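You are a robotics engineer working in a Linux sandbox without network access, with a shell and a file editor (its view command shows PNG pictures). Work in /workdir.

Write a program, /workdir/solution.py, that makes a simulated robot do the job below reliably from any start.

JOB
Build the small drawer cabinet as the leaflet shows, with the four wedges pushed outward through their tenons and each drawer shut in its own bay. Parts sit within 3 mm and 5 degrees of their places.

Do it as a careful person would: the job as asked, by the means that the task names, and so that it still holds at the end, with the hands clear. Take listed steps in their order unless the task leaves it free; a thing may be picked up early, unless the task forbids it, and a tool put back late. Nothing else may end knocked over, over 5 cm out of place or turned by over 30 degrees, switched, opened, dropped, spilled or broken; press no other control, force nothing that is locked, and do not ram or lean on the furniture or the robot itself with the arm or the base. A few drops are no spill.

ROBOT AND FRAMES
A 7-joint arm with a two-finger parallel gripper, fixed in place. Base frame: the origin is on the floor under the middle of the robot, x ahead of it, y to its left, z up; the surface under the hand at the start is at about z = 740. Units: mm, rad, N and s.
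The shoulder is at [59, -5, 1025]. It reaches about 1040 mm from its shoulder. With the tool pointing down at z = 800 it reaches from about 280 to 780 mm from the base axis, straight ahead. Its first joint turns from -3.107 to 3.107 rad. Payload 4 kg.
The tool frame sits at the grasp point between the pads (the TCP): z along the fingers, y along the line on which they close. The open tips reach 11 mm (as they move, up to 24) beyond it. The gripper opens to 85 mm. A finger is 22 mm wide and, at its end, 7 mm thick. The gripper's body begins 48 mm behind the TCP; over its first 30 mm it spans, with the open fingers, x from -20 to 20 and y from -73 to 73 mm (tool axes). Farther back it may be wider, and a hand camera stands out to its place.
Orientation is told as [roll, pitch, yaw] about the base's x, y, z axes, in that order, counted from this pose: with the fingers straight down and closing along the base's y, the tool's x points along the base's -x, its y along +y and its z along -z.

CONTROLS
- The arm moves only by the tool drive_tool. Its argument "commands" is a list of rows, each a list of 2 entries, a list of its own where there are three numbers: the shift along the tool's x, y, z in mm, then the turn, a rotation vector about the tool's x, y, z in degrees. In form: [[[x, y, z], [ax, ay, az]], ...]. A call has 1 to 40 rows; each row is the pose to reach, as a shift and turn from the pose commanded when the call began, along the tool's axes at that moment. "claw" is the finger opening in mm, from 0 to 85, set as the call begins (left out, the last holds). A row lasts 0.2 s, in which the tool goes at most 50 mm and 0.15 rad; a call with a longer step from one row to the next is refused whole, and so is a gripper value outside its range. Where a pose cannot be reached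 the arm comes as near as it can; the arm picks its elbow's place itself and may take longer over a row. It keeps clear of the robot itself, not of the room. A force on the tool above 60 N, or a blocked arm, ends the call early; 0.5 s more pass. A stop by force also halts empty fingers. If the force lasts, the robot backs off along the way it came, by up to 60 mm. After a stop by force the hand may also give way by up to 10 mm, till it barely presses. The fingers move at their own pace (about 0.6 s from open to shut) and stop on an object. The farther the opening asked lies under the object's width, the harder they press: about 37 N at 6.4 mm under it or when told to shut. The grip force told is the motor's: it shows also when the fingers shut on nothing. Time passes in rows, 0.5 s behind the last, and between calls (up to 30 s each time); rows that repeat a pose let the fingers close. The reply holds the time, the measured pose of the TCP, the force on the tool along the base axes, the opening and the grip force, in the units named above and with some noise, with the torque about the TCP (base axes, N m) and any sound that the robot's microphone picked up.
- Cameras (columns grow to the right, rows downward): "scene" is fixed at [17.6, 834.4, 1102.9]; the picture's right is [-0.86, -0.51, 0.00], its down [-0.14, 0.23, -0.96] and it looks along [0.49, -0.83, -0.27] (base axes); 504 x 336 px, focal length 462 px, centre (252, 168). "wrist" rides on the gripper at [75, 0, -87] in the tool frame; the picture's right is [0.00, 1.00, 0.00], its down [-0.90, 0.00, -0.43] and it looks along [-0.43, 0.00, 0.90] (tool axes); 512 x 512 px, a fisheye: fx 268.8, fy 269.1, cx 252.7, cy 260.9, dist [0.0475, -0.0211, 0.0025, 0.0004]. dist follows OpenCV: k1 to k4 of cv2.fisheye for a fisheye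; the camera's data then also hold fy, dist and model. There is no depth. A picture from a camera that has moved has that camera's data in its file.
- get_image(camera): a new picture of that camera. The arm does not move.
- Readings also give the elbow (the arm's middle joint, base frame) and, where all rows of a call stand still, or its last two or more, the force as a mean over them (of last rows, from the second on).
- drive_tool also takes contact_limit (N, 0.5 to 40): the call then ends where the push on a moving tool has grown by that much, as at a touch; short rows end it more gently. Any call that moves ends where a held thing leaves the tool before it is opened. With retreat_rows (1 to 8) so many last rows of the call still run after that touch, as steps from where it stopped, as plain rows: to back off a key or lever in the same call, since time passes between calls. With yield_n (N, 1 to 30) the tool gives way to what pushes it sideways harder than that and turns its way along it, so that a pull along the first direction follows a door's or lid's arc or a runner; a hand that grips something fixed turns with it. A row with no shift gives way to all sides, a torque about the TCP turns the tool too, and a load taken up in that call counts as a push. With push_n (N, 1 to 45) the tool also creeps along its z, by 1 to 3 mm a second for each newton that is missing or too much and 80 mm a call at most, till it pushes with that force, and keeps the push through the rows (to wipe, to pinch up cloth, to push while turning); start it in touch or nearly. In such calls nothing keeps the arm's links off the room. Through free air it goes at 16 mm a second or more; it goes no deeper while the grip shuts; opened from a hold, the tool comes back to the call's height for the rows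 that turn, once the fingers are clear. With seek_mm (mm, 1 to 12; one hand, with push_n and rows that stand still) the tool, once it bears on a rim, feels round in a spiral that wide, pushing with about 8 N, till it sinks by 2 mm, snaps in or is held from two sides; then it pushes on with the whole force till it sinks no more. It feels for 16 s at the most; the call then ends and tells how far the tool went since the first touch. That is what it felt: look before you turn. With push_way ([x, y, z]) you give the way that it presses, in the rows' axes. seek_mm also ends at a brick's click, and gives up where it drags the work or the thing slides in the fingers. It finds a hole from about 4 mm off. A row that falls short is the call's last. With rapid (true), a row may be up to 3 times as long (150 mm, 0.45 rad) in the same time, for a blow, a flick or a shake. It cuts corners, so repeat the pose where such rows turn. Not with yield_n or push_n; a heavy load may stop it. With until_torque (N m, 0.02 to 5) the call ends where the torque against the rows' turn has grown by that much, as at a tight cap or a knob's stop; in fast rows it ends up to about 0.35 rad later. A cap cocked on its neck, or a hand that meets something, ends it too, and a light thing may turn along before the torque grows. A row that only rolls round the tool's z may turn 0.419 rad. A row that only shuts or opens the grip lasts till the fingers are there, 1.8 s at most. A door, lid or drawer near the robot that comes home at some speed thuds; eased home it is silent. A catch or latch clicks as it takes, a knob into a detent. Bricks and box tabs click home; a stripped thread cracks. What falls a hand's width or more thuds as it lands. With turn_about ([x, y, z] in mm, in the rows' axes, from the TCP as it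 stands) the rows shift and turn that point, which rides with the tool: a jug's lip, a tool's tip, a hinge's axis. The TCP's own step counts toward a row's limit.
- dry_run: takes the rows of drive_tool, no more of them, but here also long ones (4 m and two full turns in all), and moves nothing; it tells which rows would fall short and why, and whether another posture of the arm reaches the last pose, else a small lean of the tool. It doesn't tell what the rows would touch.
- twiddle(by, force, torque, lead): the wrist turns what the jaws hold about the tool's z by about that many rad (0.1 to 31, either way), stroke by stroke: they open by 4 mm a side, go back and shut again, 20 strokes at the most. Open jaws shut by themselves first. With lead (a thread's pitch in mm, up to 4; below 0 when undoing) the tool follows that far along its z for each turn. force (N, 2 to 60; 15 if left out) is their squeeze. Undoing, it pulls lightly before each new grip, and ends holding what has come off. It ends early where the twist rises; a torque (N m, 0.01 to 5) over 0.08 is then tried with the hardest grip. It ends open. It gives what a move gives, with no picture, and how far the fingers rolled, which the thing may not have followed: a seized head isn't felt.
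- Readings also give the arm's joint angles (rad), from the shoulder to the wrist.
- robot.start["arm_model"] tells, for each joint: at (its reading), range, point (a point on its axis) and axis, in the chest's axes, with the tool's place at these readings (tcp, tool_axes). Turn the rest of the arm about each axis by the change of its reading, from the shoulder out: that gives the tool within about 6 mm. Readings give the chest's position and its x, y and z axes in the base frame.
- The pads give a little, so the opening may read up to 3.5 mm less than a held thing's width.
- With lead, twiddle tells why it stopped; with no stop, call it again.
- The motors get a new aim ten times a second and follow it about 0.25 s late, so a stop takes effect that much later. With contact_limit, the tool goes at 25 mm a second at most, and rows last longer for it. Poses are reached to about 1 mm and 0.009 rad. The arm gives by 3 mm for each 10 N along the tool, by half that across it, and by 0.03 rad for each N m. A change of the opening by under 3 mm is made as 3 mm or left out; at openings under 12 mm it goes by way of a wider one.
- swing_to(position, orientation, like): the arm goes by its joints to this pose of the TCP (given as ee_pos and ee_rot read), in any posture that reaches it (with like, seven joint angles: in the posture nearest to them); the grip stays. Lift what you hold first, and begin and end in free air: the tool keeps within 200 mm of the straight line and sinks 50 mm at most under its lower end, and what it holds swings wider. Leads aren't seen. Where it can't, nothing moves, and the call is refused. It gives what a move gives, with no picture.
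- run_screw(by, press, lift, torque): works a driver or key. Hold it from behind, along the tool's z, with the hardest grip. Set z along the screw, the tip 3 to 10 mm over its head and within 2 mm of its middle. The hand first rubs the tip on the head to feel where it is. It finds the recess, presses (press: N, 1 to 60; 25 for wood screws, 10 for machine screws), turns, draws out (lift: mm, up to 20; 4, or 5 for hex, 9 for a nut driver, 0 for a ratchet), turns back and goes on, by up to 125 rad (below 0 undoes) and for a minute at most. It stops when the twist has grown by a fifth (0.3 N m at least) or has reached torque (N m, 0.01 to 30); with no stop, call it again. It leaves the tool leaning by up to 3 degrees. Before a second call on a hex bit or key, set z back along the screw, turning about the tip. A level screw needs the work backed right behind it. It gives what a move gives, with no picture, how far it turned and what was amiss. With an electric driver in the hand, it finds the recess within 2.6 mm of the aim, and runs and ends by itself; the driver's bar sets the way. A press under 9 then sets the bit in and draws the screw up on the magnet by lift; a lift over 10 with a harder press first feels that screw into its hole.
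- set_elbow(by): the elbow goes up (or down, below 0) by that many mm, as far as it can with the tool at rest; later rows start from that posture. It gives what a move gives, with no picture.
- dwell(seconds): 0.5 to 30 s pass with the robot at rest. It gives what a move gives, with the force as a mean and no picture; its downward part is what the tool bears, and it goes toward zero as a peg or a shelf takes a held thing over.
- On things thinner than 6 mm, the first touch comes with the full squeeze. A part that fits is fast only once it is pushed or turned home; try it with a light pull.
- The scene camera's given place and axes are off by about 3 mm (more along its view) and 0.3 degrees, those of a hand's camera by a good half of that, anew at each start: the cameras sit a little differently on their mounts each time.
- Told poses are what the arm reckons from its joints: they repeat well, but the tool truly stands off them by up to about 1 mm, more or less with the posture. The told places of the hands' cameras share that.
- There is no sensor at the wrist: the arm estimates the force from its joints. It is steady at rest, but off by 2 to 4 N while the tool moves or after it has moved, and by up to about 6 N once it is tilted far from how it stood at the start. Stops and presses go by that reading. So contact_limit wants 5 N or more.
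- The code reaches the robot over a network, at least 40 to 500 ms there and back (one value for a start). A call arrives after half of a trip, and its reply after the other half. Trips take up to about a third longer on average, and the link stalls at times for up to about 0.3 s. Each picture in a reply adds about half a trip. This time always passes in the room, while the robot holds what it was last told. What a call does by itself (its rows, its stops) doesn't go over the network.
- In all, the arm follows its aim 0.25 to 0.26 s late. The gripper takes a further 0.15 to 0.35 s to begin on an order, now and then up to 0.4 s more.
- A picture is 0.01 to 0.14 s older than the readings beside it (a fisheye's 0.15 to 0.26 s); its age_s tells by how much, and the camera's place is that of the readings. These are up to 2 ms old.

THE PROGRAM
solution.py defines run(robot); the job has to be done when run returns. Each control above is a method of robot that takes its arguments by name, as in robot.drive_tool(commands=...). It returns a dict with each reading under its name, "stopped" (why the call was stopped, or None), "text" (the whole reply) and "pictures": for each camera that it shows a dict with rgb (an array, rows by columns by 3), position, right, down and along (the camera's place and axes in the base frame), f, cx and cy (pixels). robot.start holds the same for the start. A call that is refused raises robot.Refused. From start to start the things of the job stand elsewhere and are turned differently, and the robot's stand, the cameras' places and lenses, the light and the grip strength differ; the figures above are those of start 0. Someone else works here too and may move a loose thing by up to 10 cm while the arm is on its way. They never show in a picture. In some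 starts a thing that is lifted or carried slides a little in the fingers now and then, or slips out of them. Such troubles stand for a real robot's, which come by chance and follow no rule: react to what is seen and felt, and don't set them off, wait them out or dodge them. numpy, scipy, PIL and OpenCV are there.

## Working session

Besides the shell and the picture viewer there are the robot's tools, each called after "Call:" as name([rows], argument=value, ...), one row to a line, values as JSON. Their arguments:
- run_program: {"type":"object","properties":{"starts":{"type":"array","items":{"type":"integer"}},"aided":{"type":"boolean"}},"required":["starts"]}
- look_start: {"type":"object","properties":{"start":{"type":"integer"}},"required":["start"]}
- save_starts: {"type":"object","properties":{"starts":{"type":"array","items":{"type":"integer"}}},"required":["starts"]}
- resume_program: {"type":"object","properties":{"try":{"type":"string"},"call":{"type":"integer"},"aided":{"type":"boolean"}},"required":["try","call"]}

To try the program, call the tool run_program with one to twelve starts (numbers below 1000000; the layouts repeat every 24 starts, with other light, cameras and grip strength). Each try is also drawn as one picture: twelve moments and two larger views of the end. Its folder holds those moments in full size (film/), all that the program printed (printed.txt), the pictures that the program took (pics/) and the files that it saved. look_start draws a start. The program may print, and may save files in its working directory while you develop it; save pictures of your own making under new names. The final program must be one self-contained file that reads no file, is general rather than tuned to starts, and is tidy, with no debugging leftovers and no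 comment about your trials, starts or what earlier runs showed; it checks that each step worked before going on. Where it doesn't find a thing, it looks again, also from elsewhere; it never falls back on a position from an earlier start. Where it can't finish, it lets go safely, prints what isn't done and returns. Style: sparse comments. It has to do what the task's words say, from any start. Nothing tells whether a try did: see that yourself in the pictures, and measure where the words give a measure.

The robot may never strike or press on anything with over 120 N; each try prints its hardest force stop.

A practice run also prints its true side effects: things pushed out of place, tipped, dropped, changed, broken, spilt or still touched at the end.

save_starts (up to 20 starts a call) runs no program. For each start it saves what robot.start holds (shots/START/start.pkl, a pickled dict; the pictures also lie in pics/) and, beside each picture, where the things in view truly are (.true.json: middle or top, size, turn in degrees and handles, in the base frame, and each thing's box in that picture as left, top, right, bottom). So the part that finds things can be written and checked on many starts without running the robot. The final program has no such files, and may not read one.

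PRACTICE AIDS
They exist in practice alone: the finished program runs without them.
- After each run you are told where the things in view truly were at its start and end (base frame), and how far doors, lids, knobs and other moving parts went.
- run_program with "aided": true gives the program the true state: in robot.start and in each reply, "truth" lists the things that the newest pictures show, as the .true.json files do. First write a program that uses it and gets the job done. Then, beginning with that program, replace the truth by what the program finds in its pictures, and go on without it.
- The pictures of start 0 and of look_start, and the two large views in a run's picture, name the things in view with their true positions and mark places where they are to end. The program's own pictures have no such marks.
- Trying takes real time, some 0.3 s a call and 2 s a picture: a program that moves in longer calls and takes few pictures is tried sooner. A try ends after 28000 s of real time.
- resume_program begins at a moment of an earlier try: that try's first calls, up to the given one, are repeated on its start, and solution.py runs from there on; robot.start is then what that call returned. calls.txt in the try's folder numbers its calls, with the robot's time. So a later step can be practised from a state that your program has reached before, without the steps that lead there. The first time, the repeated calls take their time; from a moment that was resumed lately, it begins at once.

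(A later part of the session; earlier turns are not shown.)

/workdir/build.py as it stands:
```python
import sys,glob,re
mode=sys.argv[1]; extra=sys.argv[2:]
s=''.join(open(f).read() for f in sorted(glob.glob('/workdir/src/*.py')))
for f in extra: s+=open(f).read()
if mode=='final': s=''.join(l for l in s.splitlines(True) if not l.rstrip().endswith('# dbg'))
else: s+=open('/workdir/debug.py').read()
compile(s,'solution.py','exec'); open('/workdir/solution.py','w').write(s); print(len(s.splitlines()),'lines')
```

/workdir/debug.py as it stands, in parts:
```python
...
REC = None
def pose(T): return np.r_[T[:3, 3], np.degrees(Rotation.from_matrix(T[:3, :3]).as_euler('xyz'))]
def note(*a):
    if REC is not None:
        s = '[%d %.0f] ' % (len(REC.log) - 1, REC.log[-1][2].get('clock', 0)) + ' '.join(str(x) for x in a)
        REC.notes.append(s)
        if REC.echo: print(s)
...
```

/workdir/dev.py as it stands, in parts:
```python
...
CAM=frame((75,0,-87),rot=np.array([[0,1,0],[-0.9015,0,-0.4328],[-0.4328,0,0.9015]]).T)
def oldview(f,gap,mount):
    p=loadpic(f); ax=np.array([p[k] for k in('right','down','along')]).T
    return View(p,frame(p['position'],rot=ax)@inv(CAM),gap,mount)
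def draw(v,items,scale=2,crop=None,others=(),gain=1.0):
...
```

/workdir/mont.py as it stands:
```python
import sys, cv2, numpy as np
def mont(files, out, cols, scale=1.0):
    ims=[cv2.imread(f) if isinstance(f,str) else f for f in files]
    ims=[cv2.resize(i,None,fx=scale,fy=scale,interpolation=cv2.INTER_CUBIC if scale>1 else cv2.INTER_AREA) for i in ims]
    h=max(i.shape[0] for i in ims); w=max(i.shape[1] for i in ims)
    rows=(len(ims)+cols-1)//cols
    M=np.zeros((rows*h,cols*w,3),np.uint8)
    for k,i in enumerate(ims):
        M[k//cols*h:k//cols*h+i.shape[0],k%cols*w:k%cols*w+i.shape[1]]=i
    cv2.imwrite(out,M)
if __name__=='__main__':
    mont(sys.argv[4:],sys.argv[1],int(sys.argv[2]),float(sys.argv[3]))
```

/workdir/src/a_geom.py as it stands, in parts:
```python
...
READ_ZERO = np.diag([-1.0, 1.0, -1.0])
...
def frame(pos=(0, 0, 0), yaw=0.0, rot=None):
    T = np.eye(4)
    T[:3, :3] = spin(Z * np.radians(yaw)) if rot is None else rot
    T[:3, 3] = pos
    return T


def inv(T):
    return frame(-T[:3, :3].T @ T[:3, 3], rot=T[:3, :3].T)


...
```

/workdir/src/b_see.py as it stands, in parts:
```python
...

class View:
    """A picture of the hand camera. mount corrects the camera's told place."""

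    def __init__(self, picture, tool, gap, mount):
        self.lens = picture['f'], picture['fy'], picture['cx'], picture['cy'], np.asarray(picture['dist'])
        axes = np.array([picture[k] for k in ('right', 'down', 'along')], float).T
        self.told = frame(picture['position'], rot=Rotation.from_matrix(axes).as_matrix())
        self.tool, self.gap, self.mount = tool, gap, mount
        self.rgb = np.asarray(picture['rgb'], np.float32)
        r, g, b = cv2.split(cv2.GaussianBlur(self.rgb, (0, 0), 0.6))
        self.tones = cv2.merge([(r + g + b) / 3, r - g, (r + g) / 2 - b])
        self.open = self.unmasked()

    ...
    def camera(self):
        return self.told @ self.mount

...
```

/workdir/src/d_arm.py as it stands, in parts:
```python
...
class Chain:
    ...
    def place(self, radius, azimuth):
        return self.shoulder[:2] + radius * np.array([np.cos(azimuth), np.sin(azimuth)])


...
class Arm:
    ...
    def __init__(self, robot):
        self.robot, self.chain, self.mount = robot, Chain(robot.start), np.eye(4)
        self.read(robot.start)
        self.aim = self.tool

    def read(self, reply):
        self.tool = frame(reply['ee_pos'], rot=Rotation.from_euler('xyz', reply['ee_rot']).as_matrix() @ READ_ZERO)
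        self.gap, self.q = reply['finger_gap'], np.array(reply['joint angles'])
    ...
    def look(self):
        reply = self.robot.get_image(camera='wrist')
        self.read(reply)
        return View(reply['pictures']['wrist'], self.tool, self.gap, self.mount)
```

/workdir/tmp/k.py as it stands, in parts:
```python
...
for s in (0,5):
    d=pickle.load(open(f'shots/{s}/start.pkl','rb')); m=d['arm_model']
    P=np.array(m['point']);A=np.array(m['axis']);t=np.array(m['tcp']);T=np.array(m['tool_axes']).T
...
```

Call:
run_program(starts=[0,1,2,3,4,5,6,7,8,9,10,11], aided=true)

```text
start 0: the program ran to its end; ended at 11 s after 4 calls; force stops 0; side effects: none; picture: runs/010_start0/film.png
truly, at the start (base frame, mm): cabinet plinth middle [522.0, -30.0, 752.0], turned -90.0 degrees; left cabinet side middle [574.0, 382.0, 850.0], turned -90.0 degrees; right cabinet side middle [574.0, 332.0, 850.0], turned -90.0 degrees; white back panel middle [647.0, -30.0, 822.0], turned -90.0 degrees; brown divider middle [574.0, 280.0, 775.0], turned -90.0 degrees; brown divider middle [574.0, 236.0, 775.0], turned -90.0 degrees; brown divider middle [574.0, 192.0, 775.0], turned -90.0 degrees; brown divider middle [574.0, 148.0, 775.0], turned -90.0 degrees; lipped shelf middle [433.0, -275.0, 751.0], turned 92.0 degrees; lipped shelf middle [548.0, -369.0, 751.0], turned 88.0 degrees; crested top board middle [662.0, -288.0, 769.0], turned -91.0 degrees; dark wedge middle [410.0, 36.0, 748.0], turned 96.0 degrees; dark wedge middle [725.0, 121.0, 748.0], turned -51.0 degrees; dark wedge middle [395.0, -30.0, 748.0], turned 23.0 degrees; dark wedge middle [600.0, -9.0, 748.0], turned -88.0 degrees; blue drawer middle [474.0, 407.0, 760.0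], turned 176.0 degrees
truly, at the end (base frame, mm): cabinet plinth middle [522.0, -30.0, 752.0], turned -90.0 degrees; left cabinet side middle [574.0, 382.0, 850.0], turned -90.0 degrees; right cabinet side middle [574.0, 332.0, 850.0], turned -90.0 degrees; white back panel middle [647.0, -30.0, 822.0], turned -90.0 degrees; brown divider middle [574.0, 280.0, 775.0], turned -90.0 degrees; brown divider middle [574.0, 236.0, 775.0], turned -90.0 degrees; brown divider middle [574.0, 192.0, 775.0], turned -90.0 degrees; brown divider middle [574.0, 148.0, 775.0], turned -90.0 degrees; lipped shelf middle [433.0, -275.0, 751.0], turned 92.0 degrees; lipped shelf middle [548.0, -369.0, 751.0], turned 88.0 degrees; crested top board middle [662.0, -288.0, 769.0], turned -91.0 degrees; dark wedge middle [410.0, 36.0, 748.0], turned 96.0 degrees; dark wedge middle [725.0, 121.0, 748.0], turned -51.0 degrees; dark wedge middle [395.0, -30.0, 748.0], turned 23.0 degrees; dark wedge middle [600.0, -9.0, 748.0], turned -88.0 degrees; blue drawer middle [474.0, 407.0, 760.0], turned 176.0 degrees
Traceback (most recent call last):
  File "solution.py", line 779, in run
    try: plain_run(REC)
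         ~~~~~~~~~^^^^^
  File "solution.py", line 740, in run
    arm.swing(P(400,a0,1120,10)); arm.claw(0); arm.look()
                                               ~~~~~~~~^^
  File "solution.py", line 724, in look
    self.read(reply)
    ~~~~~~~~~^^^^^^^
  File "solution.py", line 683, in read
    self.tool = frame(reply['ee_pos'], rot=Rotation.from_euler('xyz', reply['ee_rot']).as_matrix() @ READ_ZERO)
                      ~~~~~^^^^^^^^^^
KeyError: 'ee_pos'

start 1: the program ran to its end; ended at 11 s after 4 calls; force stops 0; side effects: none; picture: runs/010_start1/film.png
truly, at the start (base frame, mm): cabinet plinth middle [546.0, 126.0, 752.0], turned -44.0 degrees; left cabinet side middle [277.0, 464.0, 850.0], turned -45.0 degrees; right cabinet side middle [312.0, 429.0, 850.0], turned -45.0 degrees; white back panel middle [620.0, 224.0, 822.0], turned -45.0 degrees; brown divider middle [349.0, 392.0, 775.0], turned -45.0 degrees; brown divider middle [380.0, 361.0, 775.0], turned -45.0 degrees; brown divider middle [411.0, 330.0, 775.0], turned -45.0 degrees; brown divider middle [443.0, 298.0, 775.0], turned -45.0 degrees; lipped shelf middle [685.0, -150.0, 751.0], turned -40.0 degrees; lipped shelf middle [736.0, -54.0, 751.0], turned -45.0 degrees; crested top board middle [833.0, 27.0, 769.0], turned -45.0 degrees; dark wedge middle [388.0, 212.0, 748.0], turned 125.0 degrees; dark wedge middle [443.0, 83.0, 748.0], turned -60.0 degrees; dark wedge middle [479.0, 14.0, 748.0], turned 48.0 degrees; dark wedge middle [560.0, -66.0, 748.0], turned -145.0 degrees; blue drawer middle [176.0, 436.0, 760.0], turned -134.0 degrees
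truly, at the end (base frame, mm): cabinet plinth middle [546.0, 126.0, 752.0], turned -44.0 degrees; left cabinet side middle [277.0, 464.0, 850.0], turned -45.0 degrees; right cabinet side middle [312.0, 429.0, 850.0], turned -45.0 degrees; white back panel middle [620.0, 224.0, 822.0], turned -45.0 degrees; brown divider middle [349.0, 392.0, 775.0], turned -45.0 degrees; brown divider middle [380.0, 361.0, 775.0], turned -45.0 degrees; brown divider middle [411.0, 330.0, 775.0], turned -45.0 degrees; brown divider middle [443.0, 298.0, 775.0], turned -45.0 degrees; lipped shelf middle [685.0, -150.0, 751.0], turned -40.0 degrees; lipped shelf middle [736.0, -54.0, 751.0], turned -45.0 degrees; crested top board middle [833.0, 27.0, 769.0], turned -45.0 degrees; dark wedge middle [388.0, 212.0, 748.0], turned 125.0 degrees; dark wedge middle [443.0, 83.0, 748.0], turned -60.0 degrees; dark wedge middle [479.0, 14.0, 748.0], turned 48.0 degrees; dark wedge middle [560.0, -66.0, 748.0], turned -145.0 degrees; blue drawer middle [176.0, 436.0, 760.0], turned -134.0 degrees
Traceback (most recent call last):
  File "solution.py", line 779, in run
    try: plain_run(REC)
         ~~~~~~~~~^^^^^
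  File "solution.py", line 740, in run
    arm.swing(P(400,a0,1120,10)); arm.claw(0); arm.look()
                                               ~~~~~~~~^^
  File "solution.py", line 724, in look
    self.read(reply)
    ~~~~~~~~~^^^^^^^
  File "solution.py", line 683, in read
    self.tool = frame(reply['ee_pos'], rot=Rotation.from_euler('xyz', reply['ee_rot']).as_matrix() @ READ_ZERO)
                      ~~~~~^^^^^^^^^^
KeyError: 'ee_pos'

start 2: the program ran to its end; ended at 12 s after 4 calls; force stops 0; side effects: none; picture: runs/010_start2/film.png
truly, at the start (base frame, mm): cabinet plinth middle [532.0, 277.0, 752.0], turned -45.0 degrees; left cabinet side middle [277.0, 605.0, 850.0], turned -45.0 degrees; right cabinet side middle [313.0, 570.0, 850.0], turned -45.0 degrees; white back panel middle [620.0, 366.0, 822.0], turned -45.0 degrees; brown divider middle [349.0, 533.0, 775.0], turned -45.0 degrees; brown divider middle [380.0, 502.0, 775.0], turned -45.0 degrees; brown divider middle [412.0, 471.0, 775.0], turned -45.0 degrees; brown divider middle [443.0, 440.0, 775.0], turned -45.0 degrees; lipped shelf middle [711.0, -64.0, 751.0], turned 127.0 degrees; lipped shelf middle [723.0, 97.0, 751.0], turned -45.0 degrees; crested top board middle [859.0, 125.0, 769.0], turned -45.0 degrees; dark wedge middle [575.0, 348.0, 748.0], turned 139.0 degrees; dark wedge middle [614.0, 67.0, 748.0], turned -20.0 degrees; dark wedge middle [428.0, 225.0, 748.0], turned -27.0 degrees; dark wedge middle [507.0, 120.0, 748.0], turned -35.0 degrees; blue drawer middle [166.0, 554.0, 760.0], turned -148.0 degrees
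truly, at the end (base frame, mm): cabinet plinth middle [532.0, 277.0, 752.0], turned -45.0 degrees; left cabinet side middle [277.0, 605.0, 850.0], turned -45.0 degrees; right cabinet side middle [313.0, 570.0, 850.0], turned -45.0 degrees; white back panel middle [620.0, 366.0, 822.0], turned -45.0 degrees; brown divider middle [349.0, 533.0, 775.0], turned -45.0 degrees; brown divider middle [380.0, 502.0, 775.0], turned -45.0 degrees; brown divider middle [412.0, 471.0, 775.0], turned -45.0 degrees; brown divider middle [443.0, 440.0, 775.0], turned -45.0 degrees; lipped shelf middle [711.0, -64.0, 751.0], turned 127.0 degrees; lipped shelf middle [723.0, 97.0, 751.0], turned -45.0 degrees; crested top board middle [859.0, 125.0, 769.0], turned -45.0 degrees; dark wedge middle [575.0, 348.0, 748.0], turned 139.0 degrees; dark wedge middle [614.0, 67.0, 748.0], turned -20.0 degrees; dark wedge middle [428.0, 225.0, 748.0], turned -27.0 degrees; dark wedge middle [507.0, 120.0, 748.0], turned -35.0 degrees; blue drawer middle [166.0, 554.0, 760.0], turned -148.0 degrees
Traceback (most recent call last):
  File "solution.py", line 779, in run
    try: plain_run(REC)
         ~~~~~~~~~^^^^^
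  File "solution.py", line 740, in run
    arm.swing(P(400,a0,1120,10)); arm.claw(0); arm.look()
                                               ~~~~~~~~^^
  File "solution.py", line 724, in look
    self.read(reply)
    ~~~~~~~~~^^^^^^^
  File "solution.py", line 683, in read
    self.tool = frame(reply['ee_pos'], rot=Rotation.from_euler('xyz', reply['ee_rot']).as_matrix() @ READ_ZERO)
                      ~~~~~^^^^^^^^^^
KeyError: 'ee_pos'

start 3: the program ran to its end; ended at 11 s after 4 calls; force stops 0; side effects: none; picture: runs/010_start3/film.png
truly, at the start (base frame, mm): cabinet plinth middle [583.0, 216.0, 752.0], turned -46.0 degrees; left cabinet side middle [312.0, 499.0, 850.0], turned -45.0 degrees; right cabinet side middle [348.0, 464.0, 850.0], turned -45.0 degrees; white back panel middle [655.0, 260.0, 822.0], turned -45.0 degrees; brown divider middle [385.0, 427.0, 775.0], turned -45.0 degrees; brown divider middle [416.0, 396.0, 775.0], turned -45.0 degrees; brown divider middle [447.0, 365.0, 775.0], turned -45.0 degrees; brown divider middle [478.0, 334.0, 775.0], turned -45.0 degrees; lipped shelf middle [758.0, -166.0, 751.0], turned 146.0 degrees; lipped shelf middle [794.0, -5.0, 751.0], turned -43.0 degrees; crested top board middle [917.0, 78.0, 769.0], turned -38.0 degrees; dark wedge middle [542.0, 83.0, 748.0], turned 149.0 degrees; dark wedge middle [473.0, 72.0, 748.0], turned -84.0 degrees; dark wedge middle [636.0, -69.0, 748.0], turned 147.0 degrees; blue drawer middle [204.0, 362.0, 760.0], turned 154.0 degrees; red drawer middle [301.0, 320.0, 760.0], turned -35.0 degrees
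truly, at the end (base frame, mm): cabinet plinth middle [583.0, 216.0, 752.0], turned -46.0 degrees; left cabinet side middle [312.0, 499.0, 850.0], turned -45.0 degrees; right cabinet side middle [348.0, 464.0, 850.0], turned -45.0 degrees; white back panel middle [655.0, 260.0, 822.0], turned -45.0 degrees; brown divider middle [385.0, 427.0, 775.0], turned -45.0 degrees; brown divider middle [416.0, 396.0, 775.0], turned -45.0 degrees; brown divider middle [447.0, 365.0, 775.0], turned -45.0 degrees; brown divider middle [478.0, 334.0, 775.0], turned -45.0 degrees; lipped shelf middle [758.0, -166.0, 751.0], turned 146.0 degrees; lipped shelf middle [794.0, -5.0, 751.0], turned -43.0 degrees; crested top board middle [917.0, 78.0, 769.0], turned -38.0 degrees; dark wedge middle [542.0, 83.0, 748.0], turned 149.0 degrees; dark wedge middle [473.0, 72.0, 748.0], turned -84.0 degrees; dark wedge middle [773.0, 278.0, 748.0], turned -38.0 degrees; dark wedge middle [636.0, -69.0, 748.0], turned 147.0 degrees; blue drawer middle [204.0, 362.0, 760.0], turned 154.0 degrees
Traceback (most recent call last):
  File "solution.py", line 779, in run
    try: plain_run(REC)
         ~~~~~~~~~^^^^^
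  File "solution.py", line 740, in run
    arm.swing(P(400,a0,1120,10)); arm.claw(0); arm.look()
                                               ~~~~~~~~^^
  File "solution.py", line 724, in look
    self.read(reply)
    ~~~~~~~~~^^^^^^^
  File "solution.py", line 683, in read
    self.tool = frame(reply['ee_pos'], rot=Rotation.from_euler('xyz', reply['ee_rot']).as_matrix() @ READ_ZERO)
                      ~~~~~^^^^^^^^^^
KeyError: 'ee_pos'

start 4: the program ran to its end; ended at 10 s after 4 calls; force stops 0; side effects: none; picture: runs/010_start4/film.png
truly, at the start (base frame, mm): cabinet plinth middle [614.0, 230.0, 752.0], turned 128.0 degrees; left cabinet side middle [383.0, 570.0, 850.0], turned -45.0 degrees; right cabinet side middle [419.0, 535.0, 850.0], turned -45.0 degrees; white back panel middle [726.0, 330.0, 822.0], turned -45.0 degrees; brown divider middle [455.0, 498.0, 775.0], turned -45.0 degrees; brown divider middle [486.0, 467.0, 775.0], turned -45.0 degrees; brown divider middle [518.0, 436.0, 775.0], turned -45.0 degrees; brown divider middle [549.0, 404.0, 775.0], turned -45.0 degrees; lipped shelf middle [756.0, -25.0, 751.0], turned -54.0 degrees; lipped shelf middle [849.0, 59.0, 751.0], turned -44.0 degrees; crested top board middle [939.0, 133.0, 769.0], turned -45.0 degrees; dark wedge middle [533.0, 161.0, 748.0], turned -62.0 degrees; dark wedge middle [735.0, 242.0, 748.0], turned 136.0 degrees; dark wedge middle [602.0, 81.0, 748.0], turned 160.0 degrees; blue drawer middle [282.0, 460.0, 760.0], turned -116.0 degrees; red drawer middle [360.0, 387.0, 760.0], turned 136.0 degrees
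truly, at the end (base frame, mm): cabinet plinth middle [614.0, 230.0, 752.0], turned 128.0 degrees; left cabinet side middle [383.0, 570.0, 850.0], turned -45.0 degrees; right cabinet side middle [419.0, 535.0, 850.0], turned -45.0 degrees; white back panel middle [726.0, 330.0, 822.0], turned -45.0 degrees; brown divider middle [455.0, 498.0, 775.0], turned -45.0 degrees; brown divider middle [486.0, 467.0, 775.0], turned -45.0 degrees; brown divider middle [518.0, 436.0, 775.0], turned -45.0 degrees; brown divider middle [549.0, 404.0, 775.0], turned -45.0 degrees; lipped shelf middle [756.0, -25.0, 751.0], turned -54.0 degrees; lipped shelf middle [849.0, 59.0, 751.0], turned -44.0 degrees; crested top board middle [939.0, 133.0, 769.0], turned -45.0 degrees; dark wedge middle [533.0, 161.0, 748.0], turned -62.0 degrees; dark wedge middle [735.0, 242.0, 748.0], turned 136.0 degrees; dark wedge middle [856.0, 372.0, 748.0], turned -142.0 degrees; dark wedge middle [602.0, 81.0, 748.0], turned 160.0 degrees; blue drawer middle [282.0, 460.0, 760.0], turned -116.0 degrees
Traceback (most recent call last):
  File "solution.py", line 779, in run
    try: plain_run(REC)
         ~~~~~~~~~^^^^^
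  File "solution.py", line 740, in run
    arm.swing(P(400,a0,1120,10)); arm.claw(0); arm.look()
                                               ~~~~~~~~^^
  File "solution.py", line 724, in look
    self.read(reply)
    ~~~~~~~~~^^^^^^^
  File "solution.py", line 683, in read
    self.tool = frame(reply['ee_pos'], rot=Rotation.from_euler('xyz', reply['ee_rot']).as_matrix() @ READ_ZERO)
                      ~~~~~^^^^^^^^^^
KeyError: 'ee_pos'

start 5: the program ran to its end; ended at 11 s after 4 calls; force stops 0; side effects: none; picture: runs/010_start5/film.png
truly, at the start (base frame, mm): cabinet plinth middle [583.0, 243.0, 752.0], turned -61.0 degrees; left cabinet side middle [313.0, 570.0, 850.0], turned -45.0 degrees; right cabinet side middle [348.0, 535.0, 850.0], turned -45.0 degrees; white back panel middle [655.0, 330.0, 822.0], turned -45.0 degrees; brown divider middle [385.0, 498.0, 775.0], turned -45.0 degrees; brown divider middle [416.0, 467.0, 775.0], turned -45.0 degrees; brown divider middle [447.0, 436.0, 775.0], turned -45.0 degrees; brown divider middle [478.0, 404.0, 775.0], turned -45.0 degrees; lipped shelf middle [703.0, -20.0, 751.0], turned -45.0 degrees; lipped shelf middle [769.0, 52.0, 751.0], turned -45.0 degrees; crested top board middle [899.0, 91.0, 769.0], turned -42.0 degrees; dark wedge middle [524.0, 44.0, 748.0], turned -38.0 degrees; dark wedge middle [502.0, 123.0, 748.0], turned -68.0 degrees; dark wedge middle [430.0, 218.0, 748.0], turned -113.0 degrees; blue drawer middle [191.0, 566.0, 760.0], turned 49.0 degrees; red drawer middle [256.0, 440.0, 760.0], turned -101.0 degrees
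truly, at the end (base frame, mm): cabinet plinth middle [583.0, 243.0, 752.0], turned -61.0 degrees; left cabinet side middle [313.0, 570.0, 850.0], turned -45.0 degrees; right cabinet side middle [348.0, 535.0, 850.0], turned -45.0 degrees; white back panel middle [655.0, 330.0, 822.0], turned -45.0 degrees; brown divider middle [385.0, 498.0, 775.0], turned -45.0 degrees; brown divider middle [416.0, 467.0, 775.0], turned -45.0 degrees; brown divider middle [447.0, 436.0, 775.0], turned -45.0 degrees; brown divider middle [478.0, 404.0, 775.0], turned -45.0 degrees; lipped shelf middle [703.0, -20.0, 751.0], turned -45.0 degrees; lipped shelf middle [769.0, 52.0, 751.0], turned -45.0 degrees; crested top board middle [899.0, 91.0, 769.0], turned -42.0 degrees; dark wedge middle [524.0, 44.0, 748.0], turned -38.0 degrees; dark wedge middle [502.0, 123.0, 748.0], turned -68.0 degrees; dark wedge middle [430.0, 218.0, 748.0], turned -113.0 degrees; blue drawer middle [191.0, 566.0, 760.0], turned 49.0 degrees; red drawer middle [256.0, 440.0, 760.0], turned -101.0 degrees
Traceback (most recent call last):
  File "solution.py", line 779, in run
    try: plain_run(REC)
         ~~~~~~~~~^^^^^
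  File "solution.py", line 740, in run
    arm.swing(P(400,a0,1120,10)); arm.claw(0); arm.look()
                                               ~~~~~~~~^^
  File "solution.py", line 724, in look
    self.read(reply)
    ~~~~~~~~~^^^^^^^
  File "solution.py", line 683, in read
    self.tool = frame(reply['ee_pos'], rot=Rotation.from_euler('xyz', reply['ee_rot']).as_matrix() @ READ_ZERO)
                      ~~~~~^^^^^^^^^^
KeyError: 'ee_pos'

start 6: the program ran to its end; ended at 10 s after 4 calls; force stops 0; side effects: none; picture: runs/010_start6/film.png
truly, at the start (base frame, mm): cabinet plinth middle [551.0, 256.0, 752.0], turned -38.0 degrees; left cabinet side middle [277.0, 605.0, 850.0], turned -45.0 degrees; right cabinet side middle [313.0, 570.0, 850.0], turned -45.0 degrees; white back panel middle [620.0, 366.0, 822.0], turned -45.0 degrees; brown divider middle [349.0, 533.0, 775.0], turned -45.0 degrees; brown divider middle [380.0, 502.0, 775.0], turned -45.0 degrees; brown divider middle [412.0, 471.0, 775.0], turned -45.0 degrees; brown divider middle [443.0, 440.0, 775.0], turned -45.0 degrees; lipped shelf middle [651.0, -1.0, 751.0], turned -47.0 degrees; lipped shelf middle [784.0, 36.0, 751.0], turned -33.0 degrees; crested top board middle [890.0, 128.0, 769.0], turned 135.0 degrees; dark wedge middle [569.0, 515.0, 748.0], turned 108.0 degrees; dark wedge middle [514.0, 121.0, 748.0], turned -58.0 degrees; dark wedge middle [435.0, 210.0, 748.0], turned 128.0 degrees; blue drawer middle [155.0, 532.0, 760.0], turned -87.0 degrees; red drawer middle [286.0, 425.0, 760.0], turned -40.0 degrees
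truly, at the end (base frame, mm): cabinet plinth middle [551.0, 256.0, 752.0], turned -38.0 degrees; left cabinet side middle [277.0, 605.0, 850.0], turned -45.0 degrees; right cabinet side middle [313.0, 570.0, 850.0], turned -45.0 degrees; white back panel middle [620.0, 366.0, 822.0], turned -45.0 degrees; brown divider middle [349.0, 533.0, 775.0], turned -45.0 degrees; brown divider middle [380.0, 502.0, 775.0], turned -45.0 degrees; brown divider middle [412.0, 471.0, 775.0], turned -45.0 degrees; brown divider middle [443.0, 440.0, 775.0], turned -45.0 degrees; lipped shelf middle [651.0, -1.0, 751.0], turned -47.0 degrees; lipped shelf middle [784.0, 36.0, 751.0], turned -33.0 degrees; crested top board middle [890.0, 128.0, 769.0], turned 135.0 degrees; dark wedge middle [569.0, 515.0, 748.0], turned 108.0 degrees; dark wedge middle [514.0, 121.0, 748.0], turned -58.0 degrees; dark wedge middle [435.0, 210.0, 748.0], turned 128.0 degrees; blue drawer middle [155.0, 532.0, 760.0], turned -87.0 degrees; red drawer middle [286.0, 425.0, 760.0], turned -40.0 degrees
Traceback (most recent call last):
  File "solution.py", line 779, in run
    try: plain_run(REC)
         ~~~~~~~~~^^^^^
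  File "solution.py", line 740, in run
    arm.swing(P(400,a0,1120,10)); arm.claw(0); arm.look()
                                               ~~~~~~~~^^
  File "solution.py", line 724, in look
    self.read(reply)
    ~~~~~~~~~^^^^^^^
  File "solution.py", line 683, in read
    self.tool = frame(reply['ee_pos'], rot=Rotation.from_euler('xyz', reply['ee_rot']).as_matrix() @ READ_ZERO)
                      ~~~~~^^^^^^^^^^
KeyError: 'ee_pos'

start 7: the program ran to its end; ended at 9 s after 4 calls; force stops 0; side effects: none; picture: runs/010_start7/film.png
truly, at the start (base frame, mm): cabinet plinth middle [301.0, 314.0, 752.0], turned 141.0 degrees; left cabinet side middle [65.0, 676.0, 850.0], turned -45.0 degrees; right cabinet side middle [100.0, 641.0, 850.0], turned -45.0 degrees; white back panel middle [408.0, 436.0, 822.0], turned -45.0 degrees; brown divider middle [137.0, 604.0, 775.0], turned -45.0 degrees; brown divider middle [168.0, 573.0, 775.0], turned -45.0 degrees; brown divider middle [199.0, 542.0, 775.0], turned -45.0 degrees; brown divider middle [230.0, 511.0, 775.0], turned -45.0 degrees; lipped shelf middle [460.0, 72.0, 751.0], turned -46.0 degrees; lipped shelf middle [536.0, 162.0, 751.0], turned -49.0 degrees; crested top board middle [651.0, 246.0, 769.0], turned -53.0 degrees; dark wedge middle [141.0, 409.0, 748.0], turned -104.0 degrees; dark wedge middle [47.0, 404.0, 748.0], turned 132.0 degrees; dark wedge middle [200.0, 278.0, 748.0], turned -28.0 degrees; dark wedge middle [451.0, 293.0, 748.0], turned -34.0 degrees; blue drawer middle [-99.0, 601.0, 760.0], turned -110.0 degrees
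truly, at the end (base frame, mm): cabinet plinth middle [301.0, 314.0, 752.0], turned 141.0 degrees; left cabinet side middle [65.0, 676.0, 850.0], turned -45.0 degrees; right cabinet side middle [100.0, 641.0, 850.0], turned -45.0 degrees; white back panel middle [408.0, 436.0, 822.0], turned -45.0 degrees; brown divider middle [137.0, 604.0, 775.0], turned -45.0 degrees; brown divider middle [168.0, 573.0, 775.0], turned -45.0 degrees; brown divider middle [199.0, 542.0, 775.0], turned -45.0 degrees; brown divider middle [230.0, 511.0, 775.0], turned -45.0 degrees; lipped shelf middle [460.0, 72.0, 751.0], turned -46.0 degrees; lipped shelf middle [536.0, 162.0, 751.0], turned -49.0 degrees; crested top board middle [651.0, 246.0, 769.0], turned -53.0 degrees; dark wedge middle [141.0, 409.0, 748.0], turned -104.0 degrees; dark wedge middle [47.0, 404.0, 748.0], turned 132.0 degrees; dark wedge middle [200.0, 278.0, 748.0], turned -28.0 degrees; dark wedge middle [451.0, 293.0, 748.0], turned -34.0 degrees; blue drawer middle [-99.0, 601.0, 760.0], turned -110.0 degrees
Traceback (most recent call last):
  File "solution.py", line 779, in run
    try: plain_run(REC)
         ~~~~~~~~~^^^^^
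  File "solution.py", line 740, in run
    arm.swing(P(400,a0,1120,10)); arm.claw(0); arm.look()
                                               ~~~~~~~~^^
  File "solution.py", line 724, in look
    self.read(reply)
    ~~~~~~~~~^^^^^^^
  File "solution.py", line 683, in read
    self.tool = frame(reply['ee_pos'], rot=Rotation.from_euler('xyz', reply['ee_rot']).as_matrix() @ READ_ZERO)
                      ~~~~~^^^^^^^^^^
KeyError: 'ee_pos'

start 8: the program ran to its end; ended at 10 s after 4 calls; force stops 0; side effects: none; picture: runs/010_start8/film.png
truly, at the start (base frame, mm): cabinet plinth middle [568.0, 248.0, 752.0], turned -47.0 degrees; left cabinet side middle [312.0, 570.0, 850.0], turned -45.0 degrees; right cabinet side middle [348.0, 535.0, 850.0], turned -45.0 degrees; white back panel middle [655.0, 330.0, 822.0], turned -45.0 degrees; brown divider middle [385.0, 498.0, 775.0], turned -45.0 degrees; brown divider middle [416.0, 467.0, 775.0], turned -45.0 degrees; brown divider middle [447.0, 436.0, 775.0], turned -45.0 degrees; brown divider middle [478.0, 405.0, 775.0], turned -45.0 degrees; lipped shelf middle [693.0, -12.0, 751.0], turned -49.0 degrees; lipped shelf middle [775.0, 62.0, 751.0], turned -41.0 degrees; crested top board middle [886.0, 170.0, 769.0], turned -62.0 degrees; dark wedge middle [423.0, 253.0, 748.0], turned -149.0 degrees; dark wedge middle [621.0, -47.0, 748.0], turned 115.0 degrees; dark wedge middle [541.0, 139.0, 748.0], turned 99.0 degrees; dark wedge middle [498.0, 93.0, 748.0], turned -53.0 degrees; blue drawer middle [169.0, 549.0, 760.0], turned -114.0 degrees
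truly, at the end (base frame, mm): cabinet plinth middle [568.0, 248.0, 752.0], turned -47.0 degrees; left cabinet side middle [312.0, 570.0, 850.0], turned -45.0 degrees; right cabinet side middle [348.0, 535.0, 850.0], turned -45.0 degrees; white back panel middle [655.0, 330.0, 822.0], turned -45.0 degrees; brown divider middle [385.0, 498.0, 775.0], turned -45.0 degrees; brown divider middle [416.0, 467.0, 775.0], turned -45.0 degrees; brown divider middle [447.0, 436.0, 775.0], turned -45.0 degrees; brown divider middle [478.0, 405.0, 775.0], turned -45.0 degrees; lipped shelf middle [693.0, -12.0, 751.0], turned -49.0 degrees; lipped shelf middle [775.0, 62.0, 751.0], turned -41.0 degrees; crested top board middle [886.0, 170.0, 769.0], turned -62.0 degrees; dark wedge middle [423.0, 253.0, 748.0], turned -149.0 degrees; dark wedge middle [621.0, -47.0, 748.0], turned 115.0 degrees; dark wedge middle [541.0, 139.0, 748.0], turned 99.0 degrees; dark wedge middle [498.0, 93.0, 748.0], turned -53.0 degrees; blue drawer middle [169.0, 549.0, 760.0], turned -114.0 degrees
Traceback (most recent call last):
  File "solution.py", line 779, in run
    try: plain_run(REC)
         ~~~~~~~~~^^^^^
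  File "solution.py", line 740, in run
    arm.swing(P(400,a0,1120,10)); arm.claw(0); arm.look()
                                               ~~~~~~~~^^
  File "solution.py", line 724, in look
    self.read(reply)
    ~~~~~~~~~^^^^^^^
  File "solution.py", line 683, in read
    self.tool = frame(reply['ee_pos'], rot=Rotation.from_euler('xyz', reply['ee_rot']).as_matrix() @ READ_ZERO)
                      ~~~~~^^^^^^^^^^
KeyError: 'ee_pos'

start 9: the program ran to its end; ended at 12 s after 4 calls; force stops 0; side effects: none; picture: runs/010_start9/film.png
truly, at the start (base frame, mm): cabinet plinth middle [506.0, 314.0, 752.0], turned -44.0 degrees; left cabinet side middle [242.0, 641.0, 850.0], turned -45.0 degrees; right cabinet side middle [277.0, 605.0, 850.0], turned -45.0 degrees; white back panel middle [585.0, 401.0, 822.0], turned -45.0 degrees; brown divider middle [314.0, 569.0, 775.0], turned -45.0 degrees; brown divider middle [345.0, 537.0, 775.0], turned -45.0 degrees; brown divider middle [376.0, 506.0, 775.0], turned -45.0 degrees; brown divider middle [407.0, 475.0, 775.0], turned -45.0 degrees; lipped shelf middle [626.0, 35.0, 751.0], turned -34.0 degrees; lipped shelf middle [714.0, 130.0, 751.0], turned -40.0 degrees; crested top board middle [776.0, 244.0, 769.0], turned -46.0 degrees; dark wedge middle [171.0, 523.0, 748.0], turned -133.0 degrees; dark wedge middle [480.0, 189.0, 748.0], turned 85.0 degrees; dark wedge middle [203.0, 430.0, 748.0], turned 81.0 degrees; dark wedge middle [420.0, 269.0, 748.0], turned 100.0 degrees; blue drawer middle [405.0, 692.0, 760.0], turned 4.0 degrees
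truly, at the end (base frame, mm): cabinet plinth middle [506.0, 314.0, 752.0], turned -44.0 degrees; left cabinet side middle [242.0, 641.0, 850.0], turned -45.0 degrees; right cabinet side middle [277.0, 605.0, 850.0], turned -45.0 degrees; white back panel middle [585.0, 401.0, 822.0], turned -45.0 degrees; brown divider middle [314.0, 569.0, 775.0], turned -45.0 degrees; brown divider middle [345.0, 537.0, 775.0], turned -45.0 degrees; brown divider middle [376.0, 506.0, 775.0], turned -45.0 degrees; brown divider middle [407.0, 475.0, 775.0], turned -45.0 degrees; lipped shelf middle [626.0, 35.0, 751.0], turned -34.0 degrees; lipped shelf middle [714.0, 130.0, 751.0], turned -40.0 degrees; crested top board middle [776.0, 244.0, 769.0], turned -46.0 degrees; dark wedge middle [171.0, 523.0, 748.0], turned -133.0 degrees; dark wedge middle [480.0, 189.0, 748.0], turned 85.0 degrees; dark wedge middle [203.0, 430.0, 748.0], turned 81.0 degrees; dark wedge middle [420.0, 269.0, 748.0], turned 100.0 degrees; blue drawer middle [405.0, 692.0, 760.0], turned 4.0 degrees
Traceback (most recent call last):
  File "solution.py", line 779, in run
    try: plain_run(REC)
         ~~~~~~~~~^^^^^
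  File "solution.py", line 740, in run
    arm.swing(P(400,a0,1120,10)); arm.claw(0); arm.look()
                                               ~~~~~~~~^^
  File "solution.py", line 724, in look
    self.read(reply)
    ~~~~~~~~~^^^^^^^
  File "solution.py", line 683, in read
    self.tool = frame(reply['ee_pos'], rot=Rotation.from_euler('xyz', reply['ee_rot']).as_matrix() @ READ_ZERO)
                      ~~~~~^^^^^^^^^^
KeyError: 'ee_pos'

start 10: the program ran to its end; ended at 11 s after 4 calls; force stops 0; side effects: none; picture: runs/010_start10/film.png
truly, at the start (base frame, mm): cabinet plinth middle [601.0, 216.0, 752.0], turned -42.0 degrees; left cabinet side middle [348.0, 535.0, 850.0], turned -45.0 degrees; right cabinet side middle [383.0, 499.0, 850.0], turned -45.0 degrees; white back panel middle [691.0, 295.0, 822.0], turned -45.0 degrees; brown divider middle [420.0, 463.0, 775.0], turned -45.0 degrees; brown divider middle [451.0, 431.0, 775.0], turned -45.0 degrees; brown divider middle [482.0, 400.0, 775.0], turned -45.0 degrees; brown divider middle [513.0, 369.0, 775.0], turned -45.0 degrees; lipped shelf middle [730.0, -60.0, 751.0], turned -45.0 degrees; lipped shelf middle [802.0, 3.0, 751.0], turned -46.0 degrees; crested top board middle [945.0, 45.0, 769.0], turned -48.0 degrees; dark wedge middle [540.0, 130.0, 748.0], turned 165.0 degrees; dark wedge middle [549.0, 45.0, 748.0], turned -36.0 degrees; dark wedge middle [773.0, 144.0, 748.0], turned -41.0 degrees; dark wedge middle [441.0, 164.0, 748.0], turned 56.0 degrees; blue drawer middle [221.0, 450.0, 760.0], turned -34.0 degrees
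truly, at the end (base frame, mm): cabinet plinth middle [601.0, 216.0, 752.0], turned -42.0 degrees; left cabinet side middle [348.0, 535.0, 850.0], turned -45.0 degrees; right cabinet side middle [383.0, 499.0, 850.0], turned -45.0 degrees; white back panel middle [691.0, 295.0, 822.0], turned -45.0 degrees; brown divider middle [420.0, 463.0, 775.0], turned -45.0 degrees; brown divider middle [451.0, 431.0, 775.0], turned -45.0 degrees; brown divider middle [482.0, 400.0, 775.0], turned -45.0 degrees; brown divider middle [513.0, 369.0, 775.0], turned -45.0 degrees; lipped shelf middle [730.0, -60.0, 751.0], turned -45.0 degrees; lipped shelf middle [802.0, 3.0, 751.0], turned -46.0 degrees; crested top board middle [945.0, 45.0, 769.0], turned -48.0 degrees; dark wedge middle [540.0, 130.0, 748.0], turned 165.0 degrees; dark wedge middle [549.0, 45.0, 748.0], turned -36.0 degrees; dark wedge middle [773.0, 144.0, 748.0], turned -41.0 degrees; dark wedge middle [441.0, 164.0, 748.0], turned 56.0 degrees; blue drawer middle [221.0, 450.0, 760.0], turned -34.0 degrees
Traceback (most recent call last):
  File "solution.py", line 779, in run
    try: plain_run(REC)
         ~~~~~~~~~^^^^^
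  File "solution.py", line 740, in run
    arm.swing(P(400,a0,1120,10)); arm.claw(0); arm.look()
                                               ~~~~~~~~^^
  File "solution.py", line 724, in look
    self.read(reply)
    ~~~~~~~~~^^^^^^^
  File "solution.py", line 683, in read
    self.tool = frame(reply['ee_pos'], rot=Rotation.from_euler('xyz', reply['ee_rot']).as_matrix() @ READ_ZERO)
                      ~~~~~^^^^^^^^^^
KeyError: 'ee_pos'

start 11: the program ran to its end; ended at 10 s after 4 calls; force stops 0; side effects: none; picture: runs/010_start11/film.png
truly, at the start (base frame, mm): cabinet plinth middle [571.0, 267.0, 752.0], turned -46.0 degrees; left cabinet side middle [312.0, 570.0, 850.0], turned -45.0 degrees; right cabinet side middle [348.0, 535.0, 850.0], turned -45.0 degrees; white back panel middle [655.0, 330.0, 822.0], turned -45.0 degrees; brown divider middle [385.0, 498.0, 775.0], turned -45.0 degrees; brown divider middle [416.0, 467.0, 775.0], turned -45.0 degrees; brown divider middle [447.0, 436.0, 775.0], turned -45.0 degrees; brown divider middle [478.0, 405.0, 775.0], turned -45.0 degrees; lipped shelf middle [701.0, -39.0, 751.0], turned -37.0 degrees; lipped shelf middle [782.0, 59.0, 751.0], turned -46.0 degrees; crested top board middle [935.0, 105.0, 769.0], turned 137.0 degrees; dark wedge middle [329.0, 404.0, 748.0], turned -156.0 degrees; dark wedge middle [611.0, 85.0, 748.0], turned -175.0 degrees; dark wedge middle [498.0, 186.0, 748.0], turned 47.0 degrees; blue drawer middle [185.0, 510.0, 760.0], turned -38.0 degrees; red drawer middle [564.0, 524.0, 760.0], turned -24.0 degrees
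truly, at the end (base frame, mm): cabinet plinth middle [571.0, 267.0, 752.0], turned -46.0 degrees; left cabinet side middle [312.0, 570.0, 850.0], turned -45.0 degrees; right cabinet side middle [348.0, 535.0, 850.0], turned -45.0 degrees; white back panel middle [655.0, 330.0, 822.0], turned -45.0 degrees; brown divider middle [385.0, 498.0, 775.0], turned -45.0 degrees; brown divider middle [416.0, 467.0, 775.0], turned -45.0 degrees; brown divider middle [447.0, 436.0, 775.0], turned -45.0 degrees; brown divider middle [478.0, 405.0, 775.0], turned -45.0 degrees; lipped shelf middle [701.0, -39.0, 751.0], turned -37.0 degrees; lipped shelf middle [782.0, 59.0, 751.0], turned -46.0 degrees; crested top board middle [935.0, 105.0, 769.0], turned 137.0 degrees; dark wedge middle [329.0, 404.0, 748.0], turned -156.0 degrees; dark wedge middle [611.0, 85.0, 748.0], turned -175.0 degrees; dark wedge middle [498.0, 186.0, 748.0], turned 47.0 degrees; blue drawer middle [185.0, 510.0, 760.0], turned -38.0 degrees; red drawer middle [564.0, 524.0, 760.0], turned -24.0 degrees
Traceback (most recent call last):
  File "solution.py", line 779, in run
    try: plain_run(REC)
         ~~~~~~~~~^^^^^
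  File "solution.py", line 740, in run
    arm.swing(P(400,a0,1120,10)); arm.claw(0); arm.look()
                                               ~~~~~~~~^^
  File "solution.py", line 724, in look
    self.read(reply)
    ~~~~~~~~~^^^^^^^
  File "solution.py", line 683, in read
    self.tool = frame(reply['ee_pos'], rot=Rotation.from_euler('xyz', reply['ee_rot']).as_matrix() @ READ_ZERO)
                      ~~~~~^^^^^^^^^^
KeyError: 'ee_pos'
```

```bash
cd /workdir; cat runs/010_start7/notes.txt; ls runs/010_start7 runs/010_start7/pics; tail -qn1 runs/010_*/notes.txt; df -h /workdir | tail -1
```

```text
[4 0] Traceback (most recent call last):
  File "solution.py", line 779, in run
    try: plain_run(REC)
         ~~~~~~~~~^^^^^
  File "solution.py", line 740, in run
    arm.swing(P(400,a0,1120,10)); arm.claw(0); arm.look()
                                               ~~~~~~~~^^
  File "solution.py", line 724, in look
    self.read(reply)
    ~~~~~~~~~^^^^^^^
  File "solution.py", line 683, in read
    self.tool = frame(reply['ee_pos'], rot=Rotation.from_euler('xyz', reply['ee_rot']).as_matrix() @ READ_ZERO)
                      ~~~~~^^^^^^^^^^
KeyError: 'ee_pos'

[4 0] wall 8 cpu 0
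runs/010_start7:
calls.txt
film
film.png
log.pkl
notes.txt
pics
printed.txt
solution.py

runs/010_start7/pics:
000_scene.json
000_scene.png
000_wrist.json
000_wrist.png
005_wrist.json
005_wrist.png
[4 0] wall 10 cpu 0
[4 0] wall 8 cpu 0
[4 0] wall 9 cpu 0
[4 0] wall 10 cpu 0
[4 0] wall 10 cpu 0
[4 0] wall 9 cpu 0
[4 0] wall 10 cpu 0
[4 0] wall 9 cpu 0
[4 0] wall 8 cpu 0
[4 0] wall 8 cpu 0
[4 0] wall 11 cpu 0
[4 0] wall 10 cpu 0
/dev/vda        252G  1.6G   80G   2% /
```

```bash
cd /workdir; python3 - <<'E'
import pickle
L=pickle.load(open('runs/010_start7/log.pkl','rb'))
for n,kw,d in L[1:]: print(n,{k:(v if k not in('truth','text') else '..') for k,v in d.items()})
s=open('src/d_arm.py').read()
s=s.replace('''        reply = self.robot.get_image(camera='wrist')
        self.read(reply)
        return View(reply['pictures']['wrist'], self.tool, self.gap, self.mount)
''','''        view = View(self.robot.get_image(camera='wrist')['pictures']['wrist'], self.hand_eye, self.gap, self.mount)
        self.tool = view.tool
        return view
''')
s=s.replace('''        self.aim = self.tool

    def read(''','''        self.aim = self.tool
        self.hand_eye = inv(self.tool) @ camera_pose(robot.start['pictures']['wrist'])

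    def read(''')
open('src/d_arm.py','w').write(s)
s=open('src/b_see.py').read()
s=s.replace('''class View:
    """A picture of the hand camera. mount corrects the camera's told place."""

    def __init__(self, picture, tool, gap, mount):''','''def camera_pose(picture):
    axes = np.array([picture[k] for k in ('right', 'down', 'along')], float).T
    return frame(picture['position'], rot=Rotation.from_matrix(axes).as_matrix())


class View:
    """A picture of the hand camera. mount corrects the camera's told place."""

    def __init__(self, picture, hand_eye, gap, mount):''')
s=s.replace('''        axes = np.array([picture[k] for k in ('right', 'down', 'along')], float).T
        self.told = frame(picture['position'], rot=Rotation.from_matrix(axes).as_matrix())
        self.tool, self.gap, self.mount = tool, gap, mount
''','''        self.told = camera_pose(picture)
        self.tool, self.gap, self.mount = self.told @ inv(hand_eye), gap, mount
''')
open('src/b_see.py','w').write(s)
s=open('dev.py').read()
s=s.replace("return View(p,frame(p['position'],rot=ax)@inv(CAM),gap,mount)","return View(p,CAM,gap,mount)")
open('dev.py','w').write(s)
s=open('debug.py').read()
s=s.replace("REC.log[-1][2].get('clock', 0))","max([d.get('clock', 0) for _, _, d in REC.log[-6:]]))").replace("(len(REC.log) - 1,","(len(REC.log),")
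open('debug.py','w').write(s)
exec(open('dev.py').read())
for s in (0,3,7,16):
    d=pickle.load(open(f'shots/{s}/start.pkl','rb'))
    t=frame(d['ee_pos'], rot=Rotation.from_euler('xyz', d['ee_rot']).as_matrix() @ READ_ZERO)
    print(pose(inv(t)@camera_pose(d['pictures']['wrist'])), pose(CAM))
E
cat runs/010_start7/calls.txt; python3 build.py dbg tmp/survey_run.py
```

```text
drive_tool {'stopped': None, 'text': '..', 'clock': 1.1, 'ee_pos': [102.7, 447.9, 1090.4], 'ee_rot': [0.003, -0.002, 0.002], 'force': [-1.7, 3.0, -1.2], 'torque': [-0.72, -0.4, 0.01], 'finger_gap': 85.2, 'grasp_force': 0.1, 'joint angles': [1.464, 0.328, -0.012, 1.318, 0.005, 1.492, 1.665], 'elbow': [80.0, 134.2, 1422.9], "joints allow a turn about the tool's z of": [2.094, -1.571], 'chest position': [0.0, 0.1, 1024.8], 'chest axes': [[1.0, 0.0, 0.0], [0.0, 1.0, 0.0], [0.0, 0.0, 1.0]], 'truth': '..', 'pictures': {}}
swing_to {'stopped': None, 'text': '..', 'clock': 6.8, 'ee_pos': [406.8, 200.4, 1119.6], 'ee_rot': [0.002, 0.171, -2.616], 'force': [1.2, 2.5, -1.4], 'torque': [-0.56, 0.09, 0.02], 'finger_gap': 85.2, 'grasp_force': 0.1, 'joint angles': [0.408, 0.086, -0.126, 1.548, 0.014, 1.339, -0.009], 'elbow': [93.8, 9.1, 1443.9], 'chest position': [0.0, 0.1, 1024.8], 'chest axes': [[1.0, 0.0, 0.0], [0.0, 1.0, 0.0], [0.0, 0.0, 1.0]], 'truth': '..', 'pictures': {}}
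drive_tool {'stopped': None, 'text': '..', 'clock': 8.6, 'ee_pos': [406.7, 200.6, 1119.4], 'ee_rot': [0.002, 0.171, -2.615], 'force': [1.2, 2.5, -1.4], 'mean force': [1.19, 2.48, -1.42], 'torque': [-0.57, 0.1, 0.02], 'finger_gap': 0.0, 'grasp_force': 23.2, 'joint angles': [0.408, 0.086, -0.126, 1.548, 0.014, 1.339, -0.009], 'elbow': [93.8, 9.1, 1443.9], "joints allow a turn about the tool's z of": [2.967, -3.142], 'chest position': [0.0, 0.1, 1024.8], 'chest axes': [[1.0, 0.0, 0.0], [0.0, 1.0, 0.0], [0.0, 0.0, 1.0]], 'truth': '..', 'pictures': {}}
get_image {'stopped': None, 'text': '..', 'taken': '', 'truth': '..', 'pictures': {'wrist': {'position': array([ 457.8,  230.1, 1218. ]), 'right': array([ 0.5025, -0.8646,  0.0013]), 'down': array([-0.8322, -0.4832,  0.272 ]), 'along': array([-0.2345, -0.1377, -0.9623]), 'f': 268.8, 'cx': 252.7, 'cy': 260.9, 'fy': 269.1, 'dist': array([ 0.0475, -0.0211,  0.0025,  0.0004]), 'model': 'fisheye', 'age_s': 0.228}}}
[ 75.43  -0.42 -86.75 -25.42   0.13  89.93] [ 75.     0.   -87.   -25.65   0.    90.  ]
[ 74.9    0.2  -86.9  -25.43   0.01  89.95] [ 75.     0.   -87.   -25.65   0.    90.  ]
[ 75.13  -0.18 -86.35 -25.42  -0.02  90.05] [ 75.     0.   -87.   -25.65   0.    90.  ]
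[ 74.93  -0.07 -86.95 -25.56   0.03  90.  ] [ 75.     0.   -87.   -25.65   0.    90.  ]
1 1.1 s drive_tool
2 6.8 s swing_to
3 8.6 s drive_tool
4 8.7 s get_image
788 lines
```

Call:
run_program(starts=[7], aided=true)

```text
start 7: the program ran to its end; ended at 31 s after 22 calls; force stops 0; side effects: none; picture: runs/011_start7/film.png
truly, at the start (base frame, mm): cabinet plinth middle [301.0, 314.0, 752.0], turned 141.0 degrees; left cabinet side middle [65.0, 676.0, 850.0], turned -45.0 degrees; right cabinet side middle [100.0, 641.0, 850.0], turned -45.0 degrees; white back panel middle [408.0, 436.0, 822.0], turned -45.0 degrees; brown divider middle [137.0, 604.0, 775.0], turned -45.0 degrees; brown divider middle [168.0, 573.0, 775.0], turned -45.0 degrees; brown divider middle [199.0, 542.0, 775.0], turned -45.0 degrees; brown divider middle [230.0, 511.0, 775.0], turned -45.0 degrees; lipped shelf middle [460.0, 72.0, 751.0], turned -46.0 degrees; lipped shelf middle [536.0, 162.0, 751.0], turned -49.0 degrees; crested top board middle [651.0, 246.0, 769.0], turned -53.0 degrees; dark wedge middle [141.0, 409.0, 748.0], turned -104.0 degrees; dark wedge middle [47.0, 404.0, 748.0], turned 132.0 degrees; dark wedge middle [200.0, 278.0, 748.0], turned -28.0 degrees; dark wedge middle [451.0, 293.0, 748.0], turned -34.0 degrees; blue drawer middle [-99.0, 601.0, 760.0], turned -110.0 degrees
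truly, at the end (base frame, mm): cabinet plinth middle [301.0, 314.0, 752.0], turned 141.0 degrees; left cabinet side middle [65.0, 676.0, 850.0], turned -45.0 degrees; right cabinet side middle [100.0, 641.0, 850.0], turned -45.0 degrees; white back panel middle [408.0, 436.0, 822.0], turned -45.0 degrees; brown divider middle [137.0, 604.0, 775.0], turned -45.0 degrees; brown divider middle [168.0, 573.0, 775.0], turned -45.0 degrees; brown divider middle [199.0, 542.0, 775.0], turned -45.0 degrees; brown divider middle [230.0, 511.0, 775.0], turned -45.0 degrees; lipped shelf middle [460.0, 72.0, 751.0], turned -46.0 degrees; lipped shelf middle [536.0, 162.0, 751.0], turned -49.0 degrees; crested top board middle [651.0, 246.0, 769.0], turned -53.0 degrees; dark wedge middle [141.0, 409.0, 748.0], turned -104.0 degrees; dark wedge middle [47.0, 404.0, 748.0], turned 132.0 degrees; dark wedge middle [200.0, 278.0, 748.0], turned -28.0 degrees; blue drawer middle [-99.0, 601.0, 760.0], turned -110.0 degrees; red drawer middle [369.0, 672.0, 760.0], turned 117.0 degrees
```

```bash
cd /workdir; cat runs/011_start7/notes.txt; python3 mont.py tmp/a.png 4 0.9 runs/011_start7/pics/*_wrist.png
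```

```text
[5 9] plan 0.036570072174072266 10
[6 12] [  39.81  399.6  1120.    180.    -10.     92.89] (np.float64(0.47799032401563), np.float64(0.28309981168242615)) [ 0.97  0.13 -0.75  1.53  0.11  1.34 -0.1 ]
[7 12] plan 0.02344036102294922 5
[8 13] [ 223.63  365.11 1120.    180.    -10.     65.85] (np.float64(0.5234993618082853), np.float64(0.1517284635462744)) [ 0.68  0.11 -0.53  1.54  0.07  1.34 -0.06]
[9 13] plan 0.042984724044799805 5
[10 15] [ 371.67  250.83 1120.    180.    -10.     38.81] (np.float64(0.14176284798723293), np.float64(0.08828758991163159)) [ 0.4   0.09 -0.3   1.55  0.03  1.34 -0.03]
[11 15] plan 0.024452686309814453 5
[12 18] [ 451.58   81.74 1120.    180.    -10.     11.77] (np.float64(0.48418460576089284), np.float64(0.3319397374156869)) [ 0.14  0.08 -0.07  1.56  0.01  1.33 -0.01]
[13 18] plan 0.02463531494140625 7
[14 21] [ 678.35  230.85 1060.    180.    -28.     20.46] (np.float64(0.4204602440599785), np.float64(0.1797870086477224)) [ 0.29  0.52 -0.11  1.24  0.09  0.9  -0.06]
[15 21] plan 0.025649070739746094 8
[16 23] [ 502.05  490.2  1060.    180.    -28.     47.95] (np.float64(0.5386588988816485), np.float64(0.45132582182207126)) [ 0.7   0.53 -0.24  1.24  0.18  0.91 -0.12]
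[17 23] plan 0.03706073760986328 6
[18 25] [ 305.49  612.76 1060.   -180.    -28.     68.16] (np.float64(1.0083196127588672), np.float64(0.10997378778324933)) [ 1.    0.54 -0.33  1.23  0.25  0.92 -0.16]
[19 25] plan 0.035933732986450195 5
[20 27] [ 123.78  657.02 1060.    180.    -28.     84.45] (np.float64(0.7987042100823687), np.float64(0.4555815013571779)) [ 1.25  0.55 -0.4   1.23  0.3   0.93 -0.2 ]
[21 27] plan 0.03174567222595215 15
[22 31] [ 515.43  253.86 1000.   -180.    -60.     45.  ] (np.float64(0.7425798320271499), np.float64(0.24026815781692049)) [-0.51  0.47 -0.97  2.32  0.29 -0.42  0.26]
[23 31] wall 35 cpu 1
```

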